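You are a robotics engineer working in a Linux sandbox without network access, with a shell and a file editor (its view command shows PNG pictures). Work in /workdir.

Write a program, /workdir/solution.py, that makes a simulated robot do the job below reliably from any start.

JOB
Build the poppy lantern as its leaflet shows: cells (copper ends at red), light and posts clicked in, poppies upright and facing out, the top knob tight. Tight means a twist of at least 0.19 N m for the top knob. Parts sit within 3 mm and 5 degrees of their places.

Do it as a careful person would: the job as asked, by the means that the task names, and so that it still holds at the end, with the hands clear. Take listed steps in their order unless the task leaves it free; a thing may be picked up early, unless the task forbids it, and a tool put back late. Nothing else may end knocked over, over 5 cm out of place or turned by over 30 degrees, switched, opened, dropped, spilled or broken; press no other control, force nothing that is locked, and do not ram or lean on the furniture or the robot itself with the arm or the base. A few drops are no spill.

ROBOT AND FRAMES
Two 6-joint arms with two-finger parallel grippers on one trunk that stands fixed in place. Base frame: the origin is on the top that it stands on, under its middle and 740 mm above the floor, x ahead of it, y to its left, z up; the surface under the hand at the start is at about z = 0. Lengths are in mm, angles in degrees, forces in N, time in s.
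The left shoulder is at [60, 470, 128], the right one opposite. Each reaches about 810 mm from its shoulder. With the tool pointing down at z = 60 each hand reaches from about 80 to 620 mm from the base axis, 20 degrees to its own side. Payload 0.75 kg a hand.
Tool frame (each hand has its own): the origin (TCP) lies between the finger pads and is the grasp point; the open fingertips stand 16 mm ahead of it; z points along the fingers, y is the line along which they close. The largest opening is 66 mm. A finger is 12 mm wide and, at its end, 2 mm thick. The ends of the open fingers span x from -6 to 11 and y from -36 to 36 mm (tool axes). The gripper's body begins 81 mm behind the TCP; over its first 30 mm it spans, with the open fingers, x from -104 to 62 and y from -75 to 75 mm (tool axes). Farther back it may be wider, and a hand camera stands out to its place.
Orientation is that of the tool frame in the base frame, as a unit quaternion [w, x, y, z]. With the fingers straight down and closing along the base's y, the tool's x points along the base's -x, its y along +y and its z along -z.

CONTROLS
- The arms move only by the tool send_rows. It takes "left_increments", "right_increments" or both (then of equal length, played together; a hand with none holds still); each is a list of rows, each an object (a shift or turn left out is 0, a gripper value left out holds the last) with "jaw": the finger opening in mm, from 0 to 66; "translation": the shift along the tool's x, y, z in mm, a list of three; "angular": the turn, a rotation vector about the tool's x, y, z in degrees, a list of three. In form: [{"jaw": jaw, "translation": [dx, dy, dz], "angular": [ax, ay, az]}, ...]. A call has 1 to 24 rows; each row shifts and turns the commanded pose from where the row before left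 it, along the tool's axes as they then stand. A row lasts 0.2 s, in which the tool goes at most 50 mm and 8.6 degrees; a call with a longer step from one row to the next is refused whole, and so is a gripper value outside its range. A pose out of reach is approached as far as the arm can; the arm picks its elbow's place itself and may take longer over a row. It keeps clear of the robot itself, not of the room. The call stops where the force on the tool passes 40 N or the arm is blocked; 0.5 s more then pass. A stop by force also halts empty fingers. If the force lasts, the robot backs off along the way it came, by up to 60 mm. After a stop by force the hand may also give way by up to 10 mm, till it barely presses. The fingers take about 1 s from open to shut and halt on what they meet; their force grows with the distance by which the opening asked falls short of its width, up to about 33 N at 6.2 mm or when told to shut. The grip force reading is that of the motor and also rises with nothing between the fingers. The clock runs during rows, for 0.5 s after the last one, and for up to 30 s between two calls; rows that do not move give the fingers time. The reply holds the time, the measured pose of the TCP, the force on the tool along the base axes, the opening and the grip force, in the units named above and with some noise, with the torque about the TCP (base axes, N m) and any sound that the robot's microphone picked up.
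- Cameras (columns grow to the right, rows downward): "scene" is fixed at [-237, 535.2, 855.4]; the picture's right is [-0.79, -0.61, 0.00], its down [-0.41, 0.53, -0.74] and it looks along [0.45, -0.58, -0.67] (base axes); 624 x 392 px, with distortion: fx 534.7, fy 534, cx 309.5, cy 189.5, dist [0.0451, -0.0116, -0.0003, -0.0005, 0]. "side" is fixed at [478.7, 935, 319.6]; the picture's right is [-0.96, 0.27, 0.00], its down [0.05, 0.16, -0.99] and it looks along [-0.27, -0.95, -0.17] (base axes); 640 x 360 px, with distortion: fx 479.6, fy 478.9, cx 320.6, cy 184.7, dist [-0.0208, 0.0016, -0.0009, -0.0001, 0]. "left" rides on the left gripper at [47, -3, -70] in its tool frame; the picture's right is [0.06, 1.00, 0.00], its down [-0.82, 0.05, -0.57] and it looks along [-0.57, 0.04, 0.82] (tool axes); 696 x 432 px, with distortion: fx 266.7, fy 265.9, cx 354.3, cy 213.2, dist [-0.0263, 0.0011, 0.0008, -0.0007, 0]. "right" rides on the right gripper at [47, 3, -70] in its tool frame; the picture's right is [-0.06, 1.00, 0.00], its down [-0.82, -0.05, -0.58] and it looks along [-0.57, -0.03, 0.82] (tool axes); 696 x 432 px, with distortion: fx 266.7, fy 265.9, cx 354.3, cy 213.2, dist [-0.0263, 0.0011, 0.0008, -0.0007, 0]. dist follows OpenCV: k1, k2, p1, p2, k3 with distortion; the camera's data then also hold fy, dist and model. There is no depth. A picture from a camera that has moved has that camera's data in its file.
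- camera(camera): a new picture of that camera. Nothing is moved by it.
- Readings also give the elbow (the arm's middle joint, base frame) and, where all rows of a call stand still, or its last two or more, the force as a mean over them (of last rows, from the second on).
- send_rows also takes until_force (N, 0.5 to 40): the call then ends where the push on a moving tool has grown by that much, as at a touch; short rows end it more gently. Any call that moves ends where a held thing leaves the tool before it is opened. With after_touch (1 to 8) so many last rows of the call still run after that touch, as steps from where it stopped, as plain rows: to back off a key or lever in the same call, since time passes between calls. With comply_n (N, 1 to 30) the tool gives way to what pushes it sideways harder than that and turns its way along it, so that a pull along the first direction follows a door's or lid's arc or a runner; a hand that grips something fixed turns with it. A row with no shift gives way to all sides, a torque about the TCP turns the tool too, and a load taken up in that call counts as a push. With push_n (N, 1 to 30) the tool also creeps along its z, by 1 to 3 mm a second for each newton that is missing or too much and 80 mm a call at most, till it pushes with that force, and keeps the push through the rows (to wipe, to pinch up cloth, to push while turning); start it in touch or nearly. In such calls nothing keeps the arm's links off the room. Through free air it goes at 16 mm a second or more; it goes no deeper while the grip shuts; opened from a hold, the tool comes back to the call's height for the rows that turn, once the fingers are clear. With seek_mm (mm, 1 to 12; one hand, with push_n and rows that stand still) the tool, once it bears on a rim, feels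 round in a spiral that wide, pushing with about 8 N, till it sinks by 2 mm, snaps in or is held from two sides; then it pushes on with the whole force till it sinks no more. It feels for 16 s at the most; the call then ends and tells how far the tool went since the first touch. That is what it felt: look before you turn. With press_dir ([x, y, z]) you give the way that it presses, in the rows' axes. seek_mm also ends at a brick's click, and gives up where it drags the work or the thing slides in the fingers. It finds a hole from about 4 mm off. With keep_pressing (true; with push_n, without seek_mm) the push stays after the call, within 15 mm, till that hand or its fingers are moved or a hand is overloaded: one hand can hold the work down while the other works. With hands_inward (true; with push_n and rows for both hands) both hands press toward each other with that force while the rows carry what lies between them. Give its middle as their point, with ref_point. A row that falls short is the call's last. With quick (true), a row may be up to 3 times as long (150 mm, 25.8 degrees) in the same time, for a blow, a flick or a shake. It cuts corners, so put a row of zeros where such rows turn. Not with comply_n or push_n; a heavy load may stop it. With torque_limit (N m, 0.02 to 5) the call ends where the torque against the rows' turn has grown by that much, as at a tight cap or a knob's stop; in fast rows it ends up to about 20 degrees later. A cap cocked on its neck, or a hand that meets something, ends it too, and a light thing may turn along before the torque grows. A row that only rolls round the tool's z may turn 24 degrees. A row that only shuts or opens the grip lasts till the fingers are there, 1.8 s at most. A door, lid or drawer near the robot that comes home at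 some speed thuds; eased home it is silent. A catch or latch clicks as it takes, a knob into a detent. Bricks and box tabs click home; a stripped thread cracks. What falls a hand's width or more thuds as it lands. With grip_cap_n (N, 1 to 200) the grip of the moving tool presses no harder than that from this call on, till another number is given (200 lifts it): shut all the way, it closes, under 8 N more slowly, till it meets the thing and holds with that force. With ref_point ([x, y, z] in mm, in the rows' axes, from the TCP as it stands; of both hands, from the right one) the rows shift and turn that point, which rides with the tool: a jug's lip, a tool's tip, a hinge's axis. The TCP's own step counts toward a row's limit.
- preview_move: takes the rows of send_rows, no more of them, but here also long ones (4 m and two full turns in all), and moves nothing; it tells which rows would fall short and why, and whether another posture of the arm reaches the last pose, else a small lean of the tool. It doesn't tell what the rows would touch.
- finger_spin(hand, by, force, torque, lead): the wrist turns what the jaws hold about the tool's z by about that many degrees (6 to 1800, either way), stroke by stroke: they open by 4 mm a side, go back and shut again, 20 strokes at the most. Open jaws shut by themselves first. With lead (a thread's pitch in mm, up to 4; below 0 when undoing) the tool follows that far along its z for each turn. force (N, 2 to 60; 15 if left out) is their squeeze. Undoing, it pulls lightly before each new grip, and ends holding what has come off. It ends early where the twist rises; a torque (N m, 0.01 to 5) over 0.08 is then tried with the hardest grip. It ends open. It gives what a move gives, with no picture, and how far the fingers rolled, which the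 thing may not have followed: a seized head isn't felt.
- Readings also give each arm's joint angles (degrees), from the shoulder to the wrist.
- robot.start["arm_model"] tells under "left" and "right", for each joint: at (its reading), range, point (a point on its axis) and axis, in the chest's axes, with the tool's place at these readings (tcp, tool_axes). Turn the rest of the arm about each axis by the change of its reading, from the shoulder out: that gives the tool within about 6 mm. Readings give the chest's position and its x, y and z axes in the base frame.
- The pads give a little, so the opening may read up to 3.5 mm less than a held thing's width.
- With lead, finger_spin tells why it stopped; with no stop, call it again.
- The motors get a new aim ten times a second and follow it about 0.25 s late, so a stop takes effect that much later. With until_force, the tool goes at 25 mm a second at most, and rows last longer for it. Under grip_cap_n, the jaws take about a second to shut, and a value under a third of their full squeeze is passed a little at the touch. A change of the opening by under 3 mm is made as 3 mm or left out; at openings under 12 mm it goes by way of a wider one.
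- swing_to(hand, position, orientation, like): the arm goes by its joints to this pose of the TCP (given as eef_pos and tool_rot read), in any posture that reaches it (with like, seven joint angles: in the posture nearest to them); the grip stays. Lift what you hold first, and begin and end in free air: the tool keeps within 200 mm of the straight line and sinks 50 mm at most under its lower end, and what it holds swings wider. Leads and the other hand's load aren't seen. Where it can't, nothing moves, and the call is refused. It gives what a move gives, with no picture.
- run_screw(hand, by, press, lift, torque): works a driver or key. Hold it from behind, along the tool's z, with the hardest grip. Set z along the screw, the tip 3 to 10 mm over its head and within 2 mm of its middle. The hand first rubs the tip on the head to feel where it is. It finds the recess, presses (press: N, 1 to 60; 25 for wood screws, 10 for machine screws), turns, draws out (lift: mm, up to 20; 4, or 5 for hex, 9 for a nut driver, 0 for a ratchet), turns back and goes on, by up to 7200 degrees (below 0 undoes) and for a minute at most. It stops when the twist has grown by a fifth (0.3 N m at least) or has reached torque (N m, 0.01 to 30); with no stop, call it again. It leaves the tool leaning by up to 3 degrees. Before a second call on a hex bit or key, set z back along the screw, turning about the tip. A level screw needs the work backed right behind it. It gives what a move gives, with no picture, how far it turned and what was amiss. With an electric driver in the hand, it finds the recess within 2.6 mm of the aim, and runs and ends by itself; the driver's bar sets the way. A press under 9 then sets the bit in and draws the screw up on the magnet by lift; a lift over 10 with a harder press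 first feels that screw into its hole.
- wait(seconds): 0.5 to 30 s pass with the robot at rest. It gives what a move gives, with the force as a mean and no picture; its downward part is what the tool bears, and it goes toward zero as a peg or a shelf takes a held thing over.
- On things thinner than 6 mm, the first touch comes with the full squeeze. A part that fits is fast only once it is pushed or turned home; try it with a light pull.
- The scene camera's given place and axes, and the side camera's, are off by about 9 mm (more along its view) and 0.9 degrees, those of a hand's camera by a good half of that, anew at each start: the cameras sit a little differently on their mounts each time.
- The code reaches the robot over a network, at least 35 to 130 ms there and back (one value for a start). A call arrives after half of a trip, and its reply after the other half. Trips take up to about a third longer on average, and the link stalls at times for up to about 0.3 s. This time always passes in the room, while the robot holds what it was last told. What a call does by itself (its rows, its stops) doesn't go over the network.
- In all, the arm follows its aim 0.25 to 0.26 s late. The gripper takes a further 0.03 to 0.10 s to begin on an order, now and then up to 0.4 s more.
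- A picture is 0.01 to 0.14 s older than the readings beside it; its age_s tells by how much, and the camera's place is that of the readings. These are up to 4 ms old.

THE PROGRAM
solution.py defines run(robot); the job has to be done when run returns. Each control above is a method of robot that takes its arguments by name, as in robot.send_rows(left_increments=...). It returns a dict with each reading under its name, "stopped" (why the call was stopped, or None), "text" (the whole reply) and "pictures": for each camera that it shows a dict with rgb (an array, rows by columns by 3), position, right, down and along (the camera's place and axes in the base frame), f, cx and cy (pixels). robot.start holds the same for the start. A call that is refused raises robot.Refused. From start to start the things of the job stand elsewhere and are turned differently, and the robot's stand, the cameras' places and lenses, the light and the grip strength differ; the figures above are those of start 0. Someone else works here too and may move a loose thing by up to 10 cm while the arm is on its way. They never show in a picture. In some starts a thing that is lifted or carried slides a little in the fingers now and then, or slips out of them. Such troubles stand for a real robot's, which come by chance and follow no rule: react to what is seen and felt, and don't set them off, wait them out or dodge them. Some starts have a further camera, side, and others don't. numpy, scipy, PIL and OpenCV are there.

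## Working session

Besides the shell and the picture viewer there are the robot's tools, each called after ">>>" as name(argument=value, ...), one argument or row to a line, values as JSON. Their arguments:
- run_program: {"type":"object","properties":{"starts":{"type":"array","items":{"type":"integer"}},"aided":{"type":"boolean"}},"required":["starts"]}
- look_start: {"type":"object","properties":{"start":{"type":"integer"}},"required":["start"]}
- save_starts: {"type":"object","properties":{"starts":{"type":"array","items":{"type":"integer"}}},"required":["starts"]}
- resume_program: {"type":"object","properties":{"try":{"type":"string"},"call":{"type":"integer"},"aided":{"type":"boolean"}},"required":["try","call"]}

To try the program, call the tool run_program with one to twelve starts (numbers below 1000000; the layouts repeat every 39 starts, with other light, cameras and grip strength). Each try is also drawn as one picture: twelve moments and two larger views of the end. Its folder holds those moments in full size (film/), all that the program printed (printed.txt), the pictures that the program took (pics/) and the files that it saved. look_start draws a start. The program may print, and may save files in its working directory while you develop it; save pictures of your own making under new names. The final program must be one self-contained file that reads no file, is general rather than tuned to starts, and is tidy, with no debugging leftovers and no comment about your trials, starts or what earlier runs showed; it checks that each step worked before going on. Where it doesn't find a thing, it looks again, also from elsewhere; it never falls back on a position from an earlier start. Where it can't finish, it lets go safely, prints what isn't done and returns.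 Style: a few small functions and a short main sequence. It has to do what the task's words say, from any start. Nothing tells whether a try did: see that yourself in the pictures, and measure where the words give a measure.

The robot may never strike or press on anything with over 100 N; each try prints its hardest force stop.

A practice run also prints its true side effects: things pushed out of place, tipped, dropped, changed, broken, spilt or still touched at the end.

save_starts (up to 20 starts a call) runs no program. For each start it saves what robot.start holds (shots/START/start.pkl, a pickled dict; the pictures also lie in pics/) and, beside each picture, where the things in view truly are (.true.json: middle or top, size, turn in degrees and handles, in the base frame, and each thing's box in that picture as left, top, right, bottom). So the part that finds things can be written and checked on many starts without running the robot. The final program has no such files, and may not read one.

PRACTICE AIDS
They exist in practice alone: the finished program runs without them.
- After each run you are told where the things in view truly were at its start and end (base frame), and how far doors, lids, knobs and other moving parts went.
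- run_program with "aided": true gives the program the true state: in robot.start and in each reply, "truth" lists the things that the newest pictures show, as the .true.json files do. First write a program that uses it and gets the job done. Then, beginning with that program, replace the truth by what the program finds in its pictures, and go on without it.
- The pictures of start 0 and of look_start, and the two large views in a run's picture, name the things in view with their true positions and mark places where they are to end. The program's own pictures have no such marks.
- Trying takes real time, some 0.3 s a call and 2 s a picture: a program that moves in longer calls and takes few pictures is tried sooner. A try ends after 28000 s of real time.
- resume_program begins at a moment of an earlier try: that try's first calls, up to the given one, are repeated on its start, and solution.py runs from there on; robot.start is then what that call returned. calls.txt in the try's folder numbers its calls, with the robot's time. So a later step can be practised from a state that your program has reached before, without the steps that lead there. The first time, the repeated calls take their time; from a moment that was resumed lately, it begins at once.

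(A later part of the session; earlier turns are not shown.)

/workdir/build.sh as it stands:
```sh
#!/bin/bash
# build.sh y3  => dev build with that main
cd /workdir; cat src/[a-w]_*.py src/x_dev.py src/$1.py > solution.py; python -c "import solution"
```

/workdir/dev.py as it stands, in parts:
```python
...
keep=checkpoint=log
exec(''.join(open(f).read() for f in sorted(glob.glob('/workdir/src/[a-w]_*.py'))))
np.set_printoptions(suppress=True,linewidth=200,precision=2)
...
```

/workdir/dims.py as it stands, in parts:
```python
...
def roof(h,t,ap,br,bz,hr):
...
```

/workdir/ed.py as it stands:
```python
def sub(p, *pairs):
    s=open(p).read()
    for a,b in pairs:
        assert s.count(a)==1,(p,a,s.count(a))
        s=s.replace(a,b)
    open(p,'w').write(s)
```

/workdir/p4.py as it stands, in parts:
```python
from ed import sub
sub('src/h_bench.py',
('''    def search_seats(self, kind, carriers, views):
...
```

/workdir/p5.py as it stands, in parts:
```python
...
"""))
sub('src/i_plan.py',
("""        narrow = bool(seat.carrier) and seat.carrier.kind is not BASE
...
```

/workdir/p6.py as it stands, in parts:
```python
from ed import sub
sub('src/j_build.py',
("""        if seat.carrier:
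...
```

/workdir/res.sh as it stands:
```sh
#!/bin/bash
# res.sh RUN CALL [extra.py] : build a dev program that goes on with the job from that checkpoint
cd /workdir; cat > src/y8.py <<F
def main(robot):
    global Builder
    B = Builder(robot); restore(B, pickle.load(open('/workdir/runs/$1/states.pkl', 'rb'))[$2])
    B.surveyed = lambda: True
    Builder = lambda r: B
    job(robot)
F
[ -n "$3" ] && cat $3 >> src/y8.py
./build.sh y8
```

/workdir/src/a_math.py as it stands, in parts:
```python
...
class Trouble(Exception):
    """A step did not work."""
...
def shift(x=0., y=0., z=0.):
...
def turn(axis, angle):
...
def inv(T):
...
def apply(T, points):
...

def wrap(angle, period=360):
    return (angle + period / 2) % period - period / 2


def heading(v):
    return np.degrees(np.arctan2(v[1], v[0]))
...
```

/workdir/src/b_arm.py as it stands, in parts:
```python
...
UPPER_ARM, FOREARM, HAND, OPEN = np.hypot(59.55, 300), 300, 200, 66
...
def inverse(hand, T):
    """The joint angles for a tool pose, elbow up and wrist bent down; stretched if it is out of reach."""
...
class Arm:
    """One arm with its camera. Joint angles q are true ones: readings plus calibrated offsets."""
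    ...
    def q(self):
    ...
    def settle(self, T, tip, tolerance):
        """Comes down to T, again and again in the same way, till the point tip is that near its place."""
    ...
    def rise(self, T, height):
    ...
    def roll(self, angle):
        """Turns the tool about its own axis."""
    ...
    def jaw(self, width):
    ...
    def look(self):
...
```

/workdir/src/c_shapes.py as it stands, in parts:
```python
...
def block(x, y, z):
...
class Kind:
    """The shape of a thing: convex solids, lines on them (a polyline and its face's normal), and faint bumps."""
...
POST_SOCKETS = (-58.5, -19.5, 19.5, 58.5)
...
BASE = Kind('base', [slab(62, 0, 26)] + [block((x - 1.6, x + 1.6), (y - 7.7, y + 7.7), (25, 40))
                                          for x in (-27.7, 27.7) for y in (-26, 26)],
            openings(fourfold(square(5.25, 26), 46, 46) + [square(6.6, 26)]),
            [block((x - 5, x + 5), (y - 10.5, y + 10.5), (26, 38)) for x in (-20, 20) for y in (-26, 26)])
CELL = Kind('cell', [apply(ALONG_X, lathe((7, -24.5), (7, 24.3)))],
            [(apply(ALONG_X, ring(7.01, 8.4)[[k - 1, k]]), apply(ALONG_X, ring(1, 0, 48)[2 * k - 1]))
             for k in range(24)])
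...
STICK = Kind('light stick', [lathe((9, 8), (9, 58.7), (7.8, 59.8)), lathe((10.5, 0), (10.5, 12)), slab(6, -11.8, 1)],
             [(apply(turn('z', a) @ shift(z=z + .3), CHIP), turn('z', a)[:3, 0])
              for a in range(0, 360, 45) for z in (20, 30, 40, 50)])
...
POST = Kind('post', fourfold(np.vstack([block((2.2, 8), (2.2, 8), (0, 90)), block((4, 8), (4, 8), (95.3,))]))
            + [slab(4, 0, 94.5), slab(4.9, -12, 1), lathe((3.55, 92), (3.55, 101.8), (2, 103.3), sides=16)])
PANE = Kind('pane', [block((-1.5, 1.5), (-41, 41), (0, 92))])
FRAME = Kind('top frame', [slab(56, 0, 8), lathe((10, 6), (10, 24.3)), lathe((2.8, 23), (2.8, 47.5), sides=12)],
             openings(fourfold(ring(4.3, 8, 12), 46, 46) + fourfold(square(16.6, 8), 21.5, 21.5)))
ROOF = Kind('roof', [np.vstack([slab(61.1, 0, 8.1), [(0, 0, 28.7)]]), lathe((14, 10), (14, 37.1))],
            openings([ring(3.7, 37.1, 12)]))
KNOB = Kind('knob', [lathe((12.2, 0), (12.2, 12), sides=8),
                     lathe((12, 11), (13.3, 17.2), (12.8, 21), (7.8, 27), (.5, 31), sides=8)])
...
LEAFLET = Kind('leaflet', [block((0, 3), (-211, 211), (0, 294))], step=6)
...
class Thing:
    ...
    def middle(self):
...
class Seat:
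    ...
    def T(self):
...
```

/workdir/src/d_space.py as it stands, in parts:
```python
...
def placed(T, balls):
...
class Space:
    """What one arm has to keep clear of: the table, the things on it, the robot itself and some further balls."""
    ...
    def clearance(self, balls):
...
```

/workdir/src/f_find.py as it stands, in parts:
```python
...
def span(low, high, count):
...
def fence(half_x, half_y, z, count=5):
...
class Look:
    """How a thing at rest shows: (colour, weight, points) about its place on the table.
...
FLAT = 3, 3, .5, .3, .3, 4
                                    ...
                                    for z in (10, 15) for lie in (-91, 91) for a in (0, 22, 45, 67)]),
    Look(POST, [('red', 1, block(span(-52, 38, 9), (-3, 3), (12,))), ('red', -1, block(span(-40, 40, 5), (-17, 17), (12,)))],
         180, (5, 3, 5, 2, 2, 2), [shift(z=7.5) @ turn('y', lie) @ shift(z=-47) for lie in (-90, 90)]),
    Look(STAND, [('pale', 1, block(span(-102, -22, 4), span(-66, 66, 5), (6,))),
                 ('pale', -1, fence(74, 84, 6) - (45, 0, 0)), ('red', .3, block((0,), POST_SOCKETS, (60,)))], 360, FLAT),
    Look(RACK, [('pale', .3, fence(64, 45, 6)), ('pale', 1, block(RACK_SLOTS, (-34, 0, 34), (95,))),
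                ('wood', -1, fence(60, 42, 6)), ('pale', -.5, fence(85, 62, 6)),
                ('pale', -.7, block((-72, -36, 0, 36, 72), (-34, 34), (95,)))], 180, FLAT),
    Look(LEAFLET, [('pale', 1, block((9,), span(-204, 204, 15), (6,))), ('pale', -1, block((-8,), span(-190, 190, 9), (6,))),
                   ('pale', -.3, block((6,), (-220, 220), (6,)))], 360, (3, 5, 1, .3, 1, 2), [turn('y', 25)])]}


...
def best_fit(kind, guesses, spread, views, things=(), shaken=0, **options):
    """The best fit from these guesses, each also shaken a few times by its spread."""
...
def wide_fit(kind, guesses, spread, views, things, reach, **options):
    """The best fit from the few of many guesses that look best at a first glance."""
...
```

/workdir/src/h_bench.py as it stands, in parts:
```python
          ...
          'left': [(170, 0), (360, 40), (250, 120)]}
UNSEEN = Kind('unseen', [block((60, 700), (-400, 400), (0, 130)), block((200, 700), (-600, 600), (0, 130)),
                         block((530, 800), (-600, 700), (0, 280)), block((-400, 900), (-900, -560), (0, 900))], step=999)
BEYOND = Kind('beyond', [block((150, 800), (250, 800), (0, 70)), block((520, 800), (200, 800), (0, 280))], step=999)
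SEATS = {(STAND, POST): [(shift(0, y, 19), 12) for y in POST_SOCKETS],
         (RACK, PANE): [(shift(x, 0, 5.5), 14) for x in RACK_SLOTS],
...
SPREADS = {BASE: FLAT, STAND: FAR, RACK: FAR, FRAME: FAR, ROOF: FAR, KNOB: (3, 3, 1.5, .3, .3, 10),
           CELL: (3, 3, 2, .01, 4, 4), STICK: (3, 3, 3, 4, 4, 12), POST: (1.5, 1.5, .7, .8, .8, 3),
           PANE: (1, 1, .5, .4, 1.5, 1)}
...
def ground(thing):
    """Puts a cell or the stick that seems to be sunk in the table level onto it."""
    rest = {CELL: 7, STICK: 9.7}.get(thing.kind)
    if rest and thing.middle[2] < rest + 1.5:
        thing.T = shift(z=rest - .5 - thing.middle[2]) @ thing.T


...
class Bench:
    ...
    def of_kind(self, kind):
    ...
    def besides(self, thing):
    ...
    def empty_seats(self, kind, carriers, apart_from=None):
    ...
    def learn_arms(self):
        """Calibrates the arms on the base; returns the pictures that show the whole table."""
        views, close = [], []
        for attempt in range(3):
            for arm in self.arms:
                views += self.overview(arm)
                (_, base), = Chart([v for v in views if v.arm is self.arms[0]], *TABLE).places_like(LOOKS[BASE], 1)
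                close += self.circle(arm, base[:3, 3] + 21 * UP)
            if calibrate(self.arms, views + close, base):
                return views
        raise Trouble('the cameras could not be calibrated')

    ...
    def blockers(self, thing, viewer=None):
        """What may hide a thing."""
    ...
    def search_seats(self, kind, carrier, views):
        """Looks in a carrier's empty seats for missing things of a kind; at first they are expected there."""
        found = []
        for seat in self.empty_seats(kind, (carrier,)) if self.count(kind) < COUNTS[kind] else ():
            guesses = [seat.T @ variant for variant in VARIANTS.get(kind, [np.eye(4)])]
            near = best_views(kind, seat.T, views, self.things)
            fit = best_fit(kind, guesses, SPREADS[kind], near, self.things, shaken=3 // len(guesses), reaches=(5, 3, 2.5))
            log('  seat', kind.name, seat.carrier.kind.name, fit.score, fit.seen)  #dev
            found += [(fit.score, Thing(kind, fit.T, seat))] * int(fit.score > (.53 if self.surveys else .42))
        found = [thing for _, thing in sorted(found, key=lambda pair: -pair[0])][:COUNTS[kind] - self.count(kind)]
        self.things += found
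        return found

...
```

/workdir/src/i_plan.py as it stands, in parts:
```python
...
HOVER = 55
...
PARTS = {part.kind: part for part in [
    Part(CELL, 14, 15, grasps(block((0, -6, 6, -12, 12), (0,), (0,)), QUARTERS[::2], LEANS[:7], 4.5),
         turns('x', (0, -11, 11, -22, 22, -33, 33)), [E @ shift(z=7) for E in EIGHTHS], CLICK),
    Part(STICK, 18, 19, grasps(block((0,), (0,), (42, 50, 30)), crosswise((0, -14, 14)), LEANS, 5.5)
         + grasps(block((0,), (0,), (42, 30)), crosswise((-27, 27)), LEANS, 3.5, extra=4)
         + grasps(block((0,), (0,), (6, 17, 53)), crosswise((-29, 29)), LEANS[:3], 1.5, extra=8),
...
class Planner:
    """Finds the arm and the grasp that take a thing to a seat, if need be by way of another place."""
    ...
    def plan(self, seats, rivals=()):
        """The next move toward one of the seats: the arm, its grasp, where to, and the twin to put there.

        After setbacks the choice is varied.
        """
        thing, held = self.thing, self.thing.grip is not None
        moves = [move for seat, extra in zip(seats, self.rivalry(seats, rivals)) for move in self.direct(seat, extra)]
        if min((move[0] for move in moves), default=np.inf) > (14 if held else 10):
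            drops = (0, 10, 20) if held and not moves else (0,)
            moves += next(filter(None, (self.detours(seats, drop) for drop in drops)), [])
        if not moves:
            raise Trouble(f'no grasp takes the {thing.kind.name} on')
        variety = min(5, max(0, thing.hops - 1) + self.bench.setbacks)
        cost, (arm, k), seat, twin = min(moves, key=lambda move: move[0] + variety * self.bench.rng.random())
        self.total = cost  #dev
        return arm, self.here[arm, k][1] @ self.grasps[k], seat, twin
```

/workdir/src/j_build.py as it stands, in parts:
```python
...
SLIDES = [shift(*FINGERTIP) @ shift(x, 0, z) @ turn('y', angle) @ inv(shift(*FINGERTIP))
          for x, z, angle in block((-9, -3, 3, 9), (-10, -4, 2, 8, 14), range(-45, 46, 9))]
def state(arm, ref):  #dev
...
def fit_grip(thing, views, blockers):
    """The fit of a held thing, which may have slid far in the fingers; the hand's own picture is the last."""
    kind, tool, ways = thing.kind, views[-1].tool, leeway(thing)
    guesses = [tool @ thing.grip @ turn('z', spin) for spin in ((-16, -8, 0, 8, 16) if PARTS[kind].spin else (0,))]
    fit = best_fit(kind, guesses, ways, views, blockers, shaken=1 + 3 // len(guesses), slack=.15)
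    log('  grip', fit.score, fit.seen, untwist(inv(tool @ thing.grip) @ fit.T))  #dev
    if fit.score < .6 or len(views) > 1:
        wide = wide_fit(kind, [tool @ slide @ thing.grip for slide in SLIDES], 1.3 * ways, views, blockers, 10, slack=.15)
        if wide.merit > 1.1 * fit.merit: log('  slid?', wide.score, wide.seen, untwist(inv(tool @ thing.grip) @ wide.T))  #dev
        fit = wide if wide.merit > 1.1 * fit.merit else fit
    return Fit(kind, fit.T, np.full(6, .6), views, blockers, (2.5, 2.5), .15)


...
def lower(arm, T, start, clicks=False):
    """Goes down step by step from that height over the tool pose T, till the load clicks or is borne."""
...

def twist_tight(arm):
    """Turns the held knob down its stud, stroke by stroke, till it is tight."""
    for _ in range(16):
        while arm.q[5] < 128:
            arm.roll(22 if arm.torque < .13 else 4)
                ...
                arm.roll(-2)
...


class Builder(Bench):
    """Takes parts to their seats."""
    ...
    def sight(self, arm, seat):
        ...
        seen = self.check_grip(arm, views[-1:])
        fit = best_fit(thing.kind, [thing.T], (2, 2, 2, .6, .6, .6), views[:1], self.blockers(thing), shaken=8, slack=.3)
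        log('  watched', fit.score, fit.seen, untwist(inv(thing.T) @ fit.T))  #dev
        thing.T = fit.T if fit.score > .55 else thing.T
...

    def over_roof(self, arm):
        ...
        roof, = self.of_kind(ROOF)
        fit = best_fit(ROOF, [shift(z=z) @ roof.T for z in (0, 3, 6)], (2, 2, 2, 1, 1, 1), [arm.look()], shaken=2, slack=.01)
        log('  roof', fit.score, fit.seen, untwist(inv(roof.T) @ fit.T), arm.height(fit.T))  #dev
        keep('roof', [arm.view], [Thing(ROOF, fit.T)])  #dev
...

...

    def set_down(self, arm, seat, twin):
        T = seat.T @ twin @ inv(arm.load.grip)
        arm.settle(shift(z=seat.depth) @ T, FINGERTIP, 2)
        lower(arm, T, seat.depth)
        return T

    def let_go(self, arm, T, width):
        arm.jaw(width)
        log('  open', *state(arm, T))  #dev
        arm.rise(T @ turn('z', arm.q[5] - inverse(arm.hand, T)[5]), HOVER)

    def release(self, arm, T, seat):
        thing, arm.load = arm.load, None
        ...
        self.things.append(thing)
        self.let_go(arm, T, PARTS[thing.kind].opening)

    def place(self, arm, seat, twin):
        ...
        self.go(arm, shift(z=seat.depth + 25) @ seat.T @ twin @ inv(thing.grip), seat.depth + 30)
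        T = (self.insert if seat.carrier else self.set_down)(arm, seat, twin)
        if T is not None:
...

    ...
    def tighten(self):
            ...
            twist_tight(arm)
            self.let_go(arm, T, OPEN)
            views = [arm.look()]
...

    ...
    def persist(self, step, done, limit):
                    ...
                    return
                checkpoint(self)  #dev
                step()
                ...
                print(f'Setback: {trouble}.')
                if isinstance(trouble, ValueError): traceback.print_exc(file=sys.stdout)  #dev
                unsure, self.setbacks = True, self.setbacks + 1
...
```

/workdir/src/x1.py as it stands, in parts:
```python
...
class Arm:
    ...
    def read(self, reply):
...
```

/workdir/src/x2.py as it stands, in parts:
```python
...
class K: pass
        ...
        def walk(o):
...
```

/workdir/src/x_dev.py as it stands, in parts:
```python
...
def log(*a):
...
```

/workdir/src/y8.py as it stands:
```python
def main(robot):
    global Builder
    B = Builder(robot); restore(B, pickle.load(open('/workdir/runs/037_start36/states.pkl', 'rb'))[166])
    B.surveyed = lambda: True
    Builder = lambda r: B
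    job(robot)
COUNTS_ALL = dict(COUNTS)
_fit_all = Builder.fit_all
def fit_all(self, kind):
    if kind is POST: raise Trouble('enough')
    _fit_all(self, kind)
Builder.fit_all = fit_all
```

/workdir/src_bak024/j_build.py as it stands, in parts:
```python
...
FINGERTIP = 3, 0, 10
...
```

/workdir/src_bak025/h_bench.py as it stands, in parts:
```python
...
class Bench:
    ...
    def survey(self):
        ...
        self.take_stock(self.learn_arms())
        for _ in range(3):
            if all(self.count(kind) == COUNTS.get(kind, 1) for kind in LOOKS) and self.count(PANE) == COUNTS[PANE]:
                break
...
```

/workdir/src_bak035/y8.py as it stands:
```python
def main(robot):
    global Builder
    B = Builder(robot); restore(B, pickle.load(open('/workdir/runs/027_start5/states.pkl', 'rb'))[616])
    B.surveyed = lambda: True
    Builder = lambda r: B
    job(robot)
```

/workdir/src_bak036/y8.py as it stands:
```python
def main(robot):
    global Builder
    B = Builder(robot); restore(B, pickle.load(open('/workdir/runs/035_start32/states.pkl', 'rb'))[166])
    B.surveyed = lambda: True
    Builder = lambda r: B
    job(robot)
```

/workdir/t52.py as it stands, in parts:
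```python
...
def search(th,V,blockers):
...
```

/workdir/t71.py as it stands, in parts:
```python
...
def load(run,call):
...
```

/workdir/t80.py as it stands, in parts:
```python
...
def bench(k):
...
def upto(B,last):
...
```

```bash
cd /workdir && cat > t92.py <<'P'
from t80 import *
rng=np.random.default_rng(int(sys.argv[1])); tally={}
for k in range(int(sys.argv[1])%2,39,2):
  for kind in CELL,STICK,FRAME,ROOF,KNOB:
    B=bench(k); upto(B,kind); t=min(B.of_kind(kind),key=lambda t:t.middle[2]); T0=t.T
    if kind in(CELL,STICK) and t.middle[2]>11: T0=shift(z={CELL:7,STICK:9.7}[kind]-t.middle[2])@T0
    sp=Space(B.arms[0],B.besides(t))
    for n in range(5):
        for _ in range(200):
            a,r=rng.uniform(0,6.28),rng.uniform(40,100); m=apply(T0,kind.middle)
            t.T=shift(*m+(r*np.cos(a),r*np.sin(a),0))@turn('z',rng.uniform(-180,180))@shift(*-m)@T0
            if sp.clearance(placed(t.T,kind.balls))>(3 if kind in(CELL,STICK,KNOB) else 8) and t.middle[0]>0: break
        else: continue
        P=Planner(B,t); ok=bool(P.here); 
        if ok:
            try: P.plan(B.empty_seats(kind,(BASE,),t))
            except Trouble: ok=False
        c=tally.setdefault(kind.name,[0,0]); c[0]+=1; c[1]+=not ok
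        if not ok:
            near=sorted((round(Space(B.arms[0],[o]).clearance(placed(t.T,kind.balls))),o.kind.name) for o in B.besides(t))[:2]
            print(k,kind.name,t.middle.round(),len(P.here),near,'self',round(Space(B.arms[0],[]).clearance(placed(t.T,kind.balls))),flush=True)
print(tally)
P
(OMP_NUM_THREADS=1 python t92.py 0 > v/mc0.txt 2>&1 &) ; OMP_NUM_THREADS=1 timeout 570 python t92.py 1 > v/mc1.txt 2>&1; cat v/mc0.txt v/mc1.txt
```

```text
20 cell [  84. -336.    7.] 0 [(15, 'base'), (15, 'beyond')] self 15
35 cell [ 152. -164.    7.] 0 [(10, 'base'), (21, 'stand')] self 156
{'cell': [95, 1], 'light stick': [95, 0], 'top frame': [95, 0], 'roof': [95, 0], 'knob': [95, 0]}
```

```bash
cd /workdir && cat v/mc0.txt; pkill -f t92.py; cat > src/e3.txt <<'P'
DROPS = {POST: [.5, 1]}
_glide = Arm.glide
def glide(self, way, speed=30):
    if self.load and speed == 30 and DROPS.get(self.load.kind):
        f = DROPS[self.load.kind].pop(0)
        if f:
            _glide(self, [self.goal + f * (way[0] - self.goal)], speed); log('DROP at', self.T[:3, 3]); self.jaw(self.width + 8); self.jaw(0)
    _glide(self, way, speed)
Arm.glide = glide
_fit_all = Builder.fit_all
def fit_all(self, kind):
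    if kind is PANE: raise Trouble('enough')
    _fit_all(self, kind)
Builder.fit_all = fit_all
P
./res.sh 037_start24 183 src/e3.txt
```

```text
20 cell [  84. -336.    7.] 0 [(15, 'base'), (15, 'beyond')] self 15
{'cell': [100, 1], 'light stick': [100, 0], 'top frame': [100, 0], 'roof': [100, 0], 'knob': [100, 0]}
```

>>> resume_program(
  try="037_start24",
  call=183,
  aided=true,
)

```text
start 24: the program ran to its end; ended at 956 s after 222 calls; force stops 0; side effects: none; picture: runs/039_start24/film.png
truly, at the start (base frame, mm): lantern base middle [292.0, -25.0, 21.0], turned -94.0 degrees; poppy pane middle [158.0, 131.0, 52.0], turned -84.0 degrees; poppy pane middle [194.0, 135.0, 52.0], turned -84.0 degrees; poppy pane middle [234.0, 139.0, 52.0], turned -84.0 degrees; poppy pane middle [270.0, 143.0, 52.0], turned -84.0 degrees; top frame middle [411.0, -262.0, 24.0], turned -92.0 degrees; lantern roof middle [441.0, -60.0, 19.0], turned -93.0 degrees; lantern cell middle [138.0, -115.0, 7.0], turned -170.0 degrees; lantern cell middle [255.0, -181.0, 17.0], turned -95.0 degrees; light stick middle [159.0, 8.0, 10.0], turned -74.0 degrees; grooved post middle [305.0, -162.0, 65.0], turned -95.0 degrees; grooved post middle [301.0, -201.0, 65.0], turned -95.0 degrees; grooved post middle [297.0, -240.0, 65.0], turned -95.0 degrees; grooved post middle [294.0, -279.0, 65.0], turned -95.0 degrees; top knob middle [404.0, 78.0, 15.0], turned -175.0 degrees; parts stand middle [254.0, -216.0, 10.0], turned -95.0 degrees
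truly, at the end (base frame, mm): lantern base middle [292.0, -23.0, 21.0], turned -94.0 degrees; poppy pane middle [158.0, 131.0, 52.0], turned -84.0 degrees; poppy pane middle [194.0, 135.0, 52.0], turned -84.0 degrees; poppy pane middle [234.0, 139.0, 52.0], turned -84.0 degrees; poppy pane middle [270.0, 143.0, 52.0], turned -84.0 degrees; top frame middle [411.0, -262.0, 24.0], turned -92.0 degrees; lantern roof middle [441.0, -60.0, 19.0], turned -93.0 degrees; lantern cell middle [318.0, -25.0, 37.0], turned -95.0 degrees; lantern cell middle [266.0, -21.0, 38.0], turned -94.0 degrees; light stick middle [293.0, -23.0, 52.0], turned 175.0 degrees; grooved post middle [342.0, 19.0, 73.0], turned -94.0 degrees; grooved post middle [250.0, 26.0, 73.0], turned -95.0 degrees; grooved post middle [243.0, -66.0, 73.0], turned -95.0 degrees; grooved post middle [335.0, -72.0, 73.0], turned -94.0 degrees; top knob middle [404.0, 78.0, 15.0], turned -175.0 degrees; motor driver middle [326.0, 385.0, 22.0], turned -90.0 degrees
```

```bash
cd /workdir && ./pr.sh 039_start24; grep -n "DROP\|^post\|find post\|seat post\|CALL" runs/039_start24/printed.txt | cut -c1-200
```

```text
== 039_start24 |2 post R0 >0 <Setback: the post has slipped out.> |47 post R0 >0 <Setback: the post has slipped out.> |89 post R0 >0 * seek-2 @-2 |121 post R1 >1 * seek-1 @-1 |149 post R0 >0 * seek-3 @-3 |185 post R15 >15 * seek0 @-0 <Giving up: enough.> <Not done: 4 pane not fitted, 1 top frame not fitted, 1 roof not fitted, 1 knob not fitted, knob not tight.>  
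16:DROP at [292.63 -276.54 162.95]
24: seat post stand 0.69 541.84
40:post [304.7 -162.24 63.3 ] -6.38 [-0. -0.01 1. ] 0.0
41:post [297.39 -240.25 62.12] -6.58 [0. -0.01 1. ] 0.0
42:post [301.52 -201.36 62.65] -6.24 [-0. -0.01 1. ] 0.0
47:post [293.71 -279.56 62.75] -5.76 [-0. -0. 1.] 0.0
66:DROP at [293.95 -280.39 180.6 ]
75: seat post stand 0.72 273.08
89:post [304.86 -164.17 63.57] -7.07 [0. 0. 1.] 0.0
90:post [296.61 -242.1 62.98] -7.27 [0.01 0. 1. ] 0.0
91:post [301.21 -203.26 63.22] -6.93 [0. -0. 1.] 0.0
96:post [291.79 -281.32 64.47] -6.47 [0. -0.01 1. ] 0.0
130: CALL 118 send_rows stopped in row 2 (right hand): it sank and bears again, or iasured one [0.1, -0.2, -12.1] snap
159: CALL 146 send_rows stopped in row 2 (right hand): it sank and bears again, or iasured one [0.4, 0.8, -1.1] snap
194: CALL 182 send_rows stopped in row 2 (right hand): it sank and bears again, or iasured one [0.4, 1.4, -1.1] snap
229: CALL 216 send_rows stopped in row 2 (right hand): it sank and bears again, or iasured one [0.6, 2.3, -1.2] snap
```

```bash
cd /workdir && cat > src/e3.txt <<'P'
DROPS = {POST: [.55, 0, 0, .9, 0, 0, 0, .7]}
_glide = Arm.glide
def glide(self, way, speed=30):
    if self.load and speed == 30 and DROPS.get(self.load.kind):
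        f = DROPS[self.load.kind].pop(0)
        if f:
            way = [self.goal, *way]; q = way[-2] + f * (way[-1] - way[-2])
            _glide(self, way[1:-1] + [q], speed); log('DROP at', self.T[:3, 3]); self.jaw(self.width + 8); self.jaw(0); way = way[-1:]
    _glide(self, way, speed)
Arm.glide = glide
_fit_all = Builder.fit_all
def fit_all(self, kind):
    if kind is PANE: raise Trouble('enough')
    _fit_all(self, kind)
Builder.fit_all = fit_all
P
./res.sh 037_start24 183 src/e3.txt
```

```text
(no output)
```

>>> resume_program(
  try="037_start24",
  call=183,
  aided=true,
)

```text
start 24: the program ran to its end; ended at 1141 s after 275 calls; force stops 0; side effects: none; picture: runs/040_start24/film.png
truly, at the start (base frame, mm): lantern base middle [292.0, -25.0, 21.0], turned -94.0 degrees; poppy pane middle [158.0, 131.0, 52.0], turned -84.0 degrees; poppy pane middle [194.0, 135.0, 52.0], turned -84.0 degrees; poppy pane middle [234.0, 139.0, 52.0], turned -84.0 degrees; poppy pane middle [270.0, 143.0, 52.0], turned -84.0 degrees; top frame middle [411.0, -262.0, 24.0], turned -92.0 degrees; lantern roof middle [441.0, -60.0, 19.0], turned -93.0 degrees; lantern cell middle [138.0, -115.0, 7.0], turned -170.0 degrees; lantern cell middle [255.0, -181.0, 17.0], turned -95.0 degrees; light stick middle [159.0, 8.0, 10.0], turned -74.0 degrees; grooved post middle [305.0, -162.0, 65.0], turned -95.0 degrees; grooved post middle [301.0, -201.0, 65.0], turned -95.0 degrees; grooved post middle [297.0, -240.0, 65.0], turned -95.0 degrees; grooved post middle [294.0, -279.0, 65.0], turned -95.0 degrees; top knob middle [404.0, 78.0, 15.0], turned -175.0 degrees; parts stand middle [254.0, -216.0, 10.0], turned -95.0 degrees
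truly, at the end (base frame, mm): lantern base middle [292.0, -23.0, 21.0], turned -94.0 degrees; poppy pane middle [158.0, 131.0, 52.0], turned -84.0 degrees; poppy pane middle [194.0, 135.0, 52.0], turned -84.0 degrees; poppy pane middle [234.0, 139.0, 52.0], turned -84.0 degrees; poppy pane middle [270.0, 143.0, 52.0], turned -84.0 degrees; top frame middle [411.0, -262.0, 24.0], turned -92.0 degrees; lantern roof middle [441.0, -60.0, 19.0], turned -93.0 degrees; lantern cell middle [318.0, -25.0, 37.0], turned -94.0 degrees; lantern cell middle [267.0, -21.0, 38.0], turned -94.0 degrees; light stick middle [293.0, -23.0, 52.0], turned 176.0 degrees; grooved post middle [335.0, -72.0, 73.0], turned -94.0 degrees; grooved post middle [243.0, -66.0, 73.0], turned 86.0 degrees; grooved post middle [250.0, 26.0, 73.0], turned -95.0 degrees; grooved post middle [342.0, 20.0, 73.0], turned -4.0 degrees; top knob middle [404.0, 78.0, 15.0], turned -175.0 degrees; motor driver middle [326.0, 385.0, 22.0], turned -90.0 degrees
```

```bash
cd /workdir && ./pr.sh 040_start24; grep -n "DROP\|^post\|find post\|seat post" runs/040_start24/printed.txt | cut -c1-120 | head -70
```

```text
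== 040_start24 |2 post R0 >0 <Setback: the post has slipped out.> <TRUTH moved grooved post [245. 16. 86.] -> [133. -25. 8.] tilt 90 call 37> |48 post R0 >0 seek10 seek8 <BLOCKED> >0 * seek-1 @-1 |108 post R0 >0 <TRUTH moved grooved post [303. -162. 65.] -> [225. -131. 25.] tilt 99 call 128> <Setback: the post has slipped out.> |151 post R30 g71(8,8) >68 * seek-3 @-3 |184 post R0 >0 * @-3 <Setback: no grasp takes the post on.> |240 post R44 >45 seek-3 * seek-5 @-5 <Giving up: enough.> <Not done: 4 pane not fitted, 1 top frame not fitted, 1 roof not fitted, 1 knob not fitted, knob not tight.>  
17:DROP at [246.71 19.01 194.62]
27: seat post stand 0.32 532.35
37: find post 0.96 0.62 [121.37 31.86 4.55]
38: find post 0.62 0 [621.81 -35.35 7.5 ]
39: find post 0.53 0.4 [392.75 14.56 1.29]
46:post [304.64 -162.17 63.28] -6.43 [-0. -0. 1.] 0.0
47:post [297.27 -240.18 62.13] -6.63 [0. -0.01 1. ] 0.0
48:post [301.43 -201.29 62.65] -6.29 [-0. -0.01 1. ] 0.0
56:post [130.33 -12.91 4.25] 5.97 [0.2 -0.98 -0.01] 0.0
127:DROP at [245.61 -61.4 160.26]
136: seat post stand 0.28 332.22
137: seat post stand 0.32 330.3
138: seat post stand 0.34 531.46
146: find post 0.99 0.59 [140.91 -61.53 4.58]
147: find post 0.96 0.7 [232.55 -83.87 15.93]
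148: find post 0.65 0.41 [548.25 -104.63 10.03]
149: find post 0.59 0.51 [540.9 -154.55 6.07]
156:post [302.82 -164.24 62.95] -7.05 [0.01 -0. 1. ] 0.0
164:post [225.69 -129. 15.67] -16.58 [-0.15 -0.99 -0.01] 0.0
165:post [131.77 -16.81 4.47] -163.77 [-0.2 0.98 -0. ] 0.0
232: seat post stand 0.28 537.04
233: seat post stand 0.29 714.35
234: seat post stand 0.3 766.58
235: seat post stand 0.23 826.2
244: find post 0.98 0.64 [125.26 21.16 6.64]
245: find post 0.72 0 [629.02 -61.37 7.5 ]
246: find post 0.58 0.28 [483.24 -4.17 5.04]
260:post [134.36 -23.57 6.87] 162.55 [0.2 -0.98 0.01] 0.0
```

```bash
cd /workdir && python - <<'P'
from ed import sub
sub('src/h_bench.py',('"""Puts a cell or the stick that seems to be sunk in the table level onto it."""','"""Puts a lying thing that seems to be sunk in the table onto it."""'),
 ("rest = {CELL: 7, STICK: 9.7}","rest = {CELL: 7, STICK: 9.7, POST: 8}"),("for attempt in range(3):\n            for arm","for _ in range(3):\n            for arm"))
sub('src/i_plan.py',("        cost, (arm, k), seat, twin = min(moves","        _, (arm, k), seat, twin = min(moves"),("self.total = cost  #dev","self.total = _  #dev"))
P
cat > final.py <<'P'
import glob,re,ast,sys,collections
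text=''.join(open(f).read() for f in sorted(glob.glob('/workdir/src/[a-w]_*.py')))
text=''.join(l for l in text.splitlines(True) if not l.rstrip().endswith('#dev'))
text=re.sub(r'\n{4,}','\n\n\n',text).strip()+'\n'
out=sys.argv[1] if len(sys.argv)>1 else '/workdir/v/final.py'
open(out,'w').write(text)
tree=ast.parse(text)
print(len(text.splitlines()),'lines; long:',[(i+1,len(l)) for i,l in enumerate(text.splitlines()) if len(l)>120])
words=collections.Counter(re.findall(r'[A-Za-z_]\w*',re.sub(r'""".*?"""|#[^\n]*','',text,flags=re.S)))
loads=collections.Counter([n.id for n in ast.walk(tree) if isinstance(n,ast.Name) and isinstance(n.ctx,ast.Load)]+[n.attr for n in ast.walk(tree) if isinstance(n,ast.Attribute) and isinstance(n.ctx,ast.Load)])
defs=[n.name for n in ast.walk(tree) if isinstance(n,(ast.FunctionDef,ast.ClassDef))]+[n.id for n in ast.walk(tree) if isinstance(n,ast.Name) and isinstance(n.ctx,ast.Store)]+[n.attr for n in ast.walk(tree) if isinstance(n,ast.Attribute) and isinstance(n.ctx,ast.Store)]
print('never read:',sorted({d for d in defs if not loads[d]}))
for f in ast.walk(tree):
    if isinstance(f,ast.FunctionDef):
        L={n.id for n in ast.walk(f) if isinstance(n,ast.Name) and isinstance(n.ctx,ast.Load)}
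        S={n.id for n in ast.walk(f) if isinstance(n,ast.Name) and isinstance(n.ctx,ast.Store)}|{a.arg for a in f.args.args}
        if S-L-{'_'}: print(f.name,'unused',S-L-{'_'})
print('dev words:',[w for w in('log','keep','checkpoint','truth','pickle','open','traceback') if re.search(r'(?<![.\w])'+w+r'\(',text)])
P
python final.py; cat src/g_calibrate.py; python -m pyflakes --version; python -m pycodestyle --version
```

```text
1784 lines; long: [(801, 125), (804, 121), (808, 125), (1000, 121), (1192, 122), (1456, 122), (1617, 121), (1624, 125)]
never read: ['_', '__init__', 'run', 'wrap']
set_down unused {'self'}
let_go unused {'self'}
dev words: []
# ---------------------------------------------------------------- calibration

TABLE = (-30, -620), (600, 260)
JOINT_ERROR, MOUNT_ERROR = [1.5, 1.5, 1.5, 3, 3, 3], [5, 5, 5, .5, .5, .5]


def sight_base(view, near):
    """The base as one uncalibrated picture shows it, within 15 cm of a place."""
    chart = Chart([view], near[:2] - 150, near[:2] + 150)
    (_, place), = chart.places_like(LOOKS[BASE], 1)
    return best_fit(BASE, [place, place @ QUARTERS[1]], (6, 6, 10, 3, 3, 4), [view], shaken=2,
                    reaches=(14, 8, 4, 2.5), slack=.01)


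def sight_tips(views):
    """The point between the open fingertips, in the frame of the camera that took these pictures."""
    fits = [best_fit(TIPS, [view.tool], (1.5, 2, 1.5, .3, .3, .3), [view], shaken=4, slack=.01) for view in views]
    return np.median([apply(inv(view.T) @ fit.T, FINGERTIP) for view, fit in zip(views, fits)], 0)


def adjust(arms, sights, tips, base):
    """Sets the arms' joint offsets and camera mounts so that all sights agree; returns the base's pose."""
    terms = []
    for view, fit in sights:
        quarter = turn('z', 90 * round(heading((inv(base) @ fit.T)[:2, 0]) / 90))
        noise = np.linalg.inv(fit.sure) + np.diag([.2, .2, .2, .07, .07, .07]) ** 2
        terms.append((view, inv(fit.T) @ view.T, quarter, np.linalg.inv(np.linalg.cholesky(noise))))
    spread = np.r_[40, 40, 10, np.tile(JOINT_ERROR + MOUNT_ERROR, len(arms))]

    def misfit(x):
        for arm, own in zip(arms, x[3:].reshape(-1, 12)):
            arm.offsets, arm.mount = own[:6], MOUNT[arm.hand] @ twist(own[6:])
        T = base @ shift(*x[:2]) @ turn('z', x[2])
        for view, *_ in terms:
            view.place()
        return np.concatenate([W @ untwist(seen @ inv(view.T) @ T @ Q) for view, seen, Q, W in terms]
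                              + [(apply(arm.mount, tip) - FINGERTIP) / (.5, .07, .7) for arm, tip in tips]
                              + [x / spread])

    x = least_squares(misfit, np.zeros(len(spread)), loss='soft_l1', x_scale=spread, max_nfev=25).x
    log('  misfit', norm(misfit(x)[:6 * len(terms)].reshape(-1, 6), axis=1).mean(), len(terms), [apply(arm.mount, tip) for arm, tip in tips], *[arm.offsets for arm in arms])  #dev
    misfit(x)
    return base @ shift(*x[:2]) @ turn('z', x[2])


def calibrate(arms, views, base):
    """Calibrates the arms on pictures of the base; tells whether enough of them show it."""
    sights, tips = [(view, sight_base(view, base[:3, 3])) for view in views], []
    for _ in range(2):
        sights = [(view, fit) for view, fit in sights if fit.score > .58 and fit.seen > 100]
        if any(sum(view.arm is arm for view, _ in sights) < 6 for arm in arms):
            return False
        base = adjust(arms, sights, tips, base)
        for view in views:
            view.place()
        tips = [(arm, sight_tips([view for view in views if view.arm is arm])) for arm in arms]
        sights = [(view, Fit(BASE, base, (3, 3, 3, 1, 1, 1), [view], reaches=(10, 5, 2.5), slack=.01))
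                  for view in views]
    return True
python3.13: No module named pyflakes
python3.13: No module named pycodestyle
```

```bash
cd /workdir && python - <<'P'
from ed import sub
sub('src/a_math.py',("""def wrap(angle, period=360):
    return (angle + period / 2) % period - period / 2


""",""))
sub('src/f_find.py',
("""    Look(POST, [('red', 1, block(span(-52, 38, 9), (-3, 3), (12,))), ('red', -1, block(span(-40, 40, 5), (-17, 17), (12,)))],
""","""    Look(POST, [('red', 1, block(span(-52, 38, 9), (-3, 3), (12,))),
                ('red', -1, block(span(-40, 40, 5), (-17, 17), (12,)))],
"""),
("""                 ('pale', -1, fence(74, 84, 6) - (45, 0, 0)), ('red', .3, block((0,), POST_SOCKETS, (60,)))], 360, FLAT),
""","""                 ('pale', -1, fence(74, 84, 6) - (45, 0, 0)), ('red', .3, block((0,), POST_SOCKETS, (60,)))],
         360, FLAT),
"""),
("""    Look(LEAFLET, [('pale', 1, block((9,), span(-204, 204, 15), (6,))), ('pale', -1, block((-8,), span(-190, 190, 9), (6,))),
""","""    Look(LEAFLET, [('pale', 1, block((9,), span(-204, 204, 15), (6,))),
                   ('pale', -1, block((-8,), span(-190, 190, 9), (6,))),
"""))
sub('src/h_bench.py',
("""UNSEEN = Kind('unseen', [block((60, 700), (-400, 400), (0, 130)), block((200, 700), (-600, 600), (0, 130)),
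                         block((530, 800), (-600, 700), (0, 280)), block((-400, 900), (-900, -560), (0, 900))], step=999)
""","""UNSEEN = Kind('unseen', [block((60, 700), (-400, 400), (0, 130)), block((200, 700), (-600, 600), (0, 130)),
                         block((530, 800), (-600, 700), (0, 280)), block((-400, 900), (-900, -560), (0, 900))],
              step=999)
"""),
("""            fit = best_fit(kind, guesses, SPREADS[kind], near, self.things, shaken=3 // len(guesses), reaches=(5, 3, 2.5))
""","""            fit = best_fit(kind, guesses, SPREADS[kind], near, self.things, 3 // len(guesses), reaches=(5, 3, 2.5))
"""))
sub('src/j_build.py',
("""        wide = wide_fit(kind, [tool @ slide @ thing.grip for slide in SLIDES], 1.3 * ways, views, blockers, 10, slack=.15)
""","""        slid = [tool @ slide @ thing.grip for slide in SLIDES]
        wide = wide_fit(kind, slid, 1.3 * ways, views, blockers, 10, slack=.15)
"""),
("""        fit = best_fit(thing.kind, [thing.T], (2, 2, 2, .6, .6, .6), views[:1], self.blockers(thing), shaken=8, slack=.3)
""","""        fit = best_fit(thing.kind, [thing.T], (2, 2, 2, .6, .6, .6), views[:1], self.blockers(thing), 8, slack=.3)
"""),
("""        fit = best_fit(ROOF, [shift(z=z) @ roof.T for z in (0, 3, 6)], (2, 2, 2, 1, 1, 1), [arm.look()], shaken=2, slack=.01)
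""","""        guesses = [shift(z=z) @ roof.T for z in (0, 3, 6)]
        fit = best_fit(ROOF, guesses, (2, 2, 2, 1, 1, 1), [arm.look()], shaken=2, slack=.01)
"""),
("""    def set_down(self, arm, seat, twin):
        T = seat.T @ twin @ inv(arm.load.grip)
        arm.settle(shift(z=seat.depth) @ T, FINGERTIP, 2)
        lower(arm, T, seat.depth)
        return T

    def let_go(self, arm, T, width):
        arm.jaw(width)
        log('  open', *state(arm, T))  #dev
        arm.rise(T @ turn('z', arm.q[5] - inverse(arm.hand, T)[5]), HOVER)

""",""),
("""def twist_tight(arm):""",'''def set_down(arm, seat, twin):
    """Lowers the load onto the table; returns the tool's pose there."""
    T = seat.T @ twin @ inv(arm.load.grip)
    arm.settle(shift(z=seat.depth) @ T, FINGERTIP, 2)
    lower(arm, T, seat.depth)
    return T


def let_go(arm, T, width):
    """Opens the fingers and draws them straight up from the tool pose T, at their present roll."""
    arm.jaw(width)
    log('  open', *state(arm, T))  #dev
    arm.rise(T @ turn('z', arm.q[5] - inverse(arm.hand, T)[5]), HOVER)


def twist_tight(arm):'''),
("self.let_go(arm, T, PARTS","let_go(arm, T, PARTS"),("self.let_go(arm, T, OPEN)","let_go(arm, T, OPEN)"),
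("(self.insert if seat.carrier else self.set_down)","(self.insert if seat.carrier else set_down)"))
P
python final.py; ./build.sh y4
```

```text
1790 lines; long: []
never read: ['_', '__init__', 'run']
dev words: []
```

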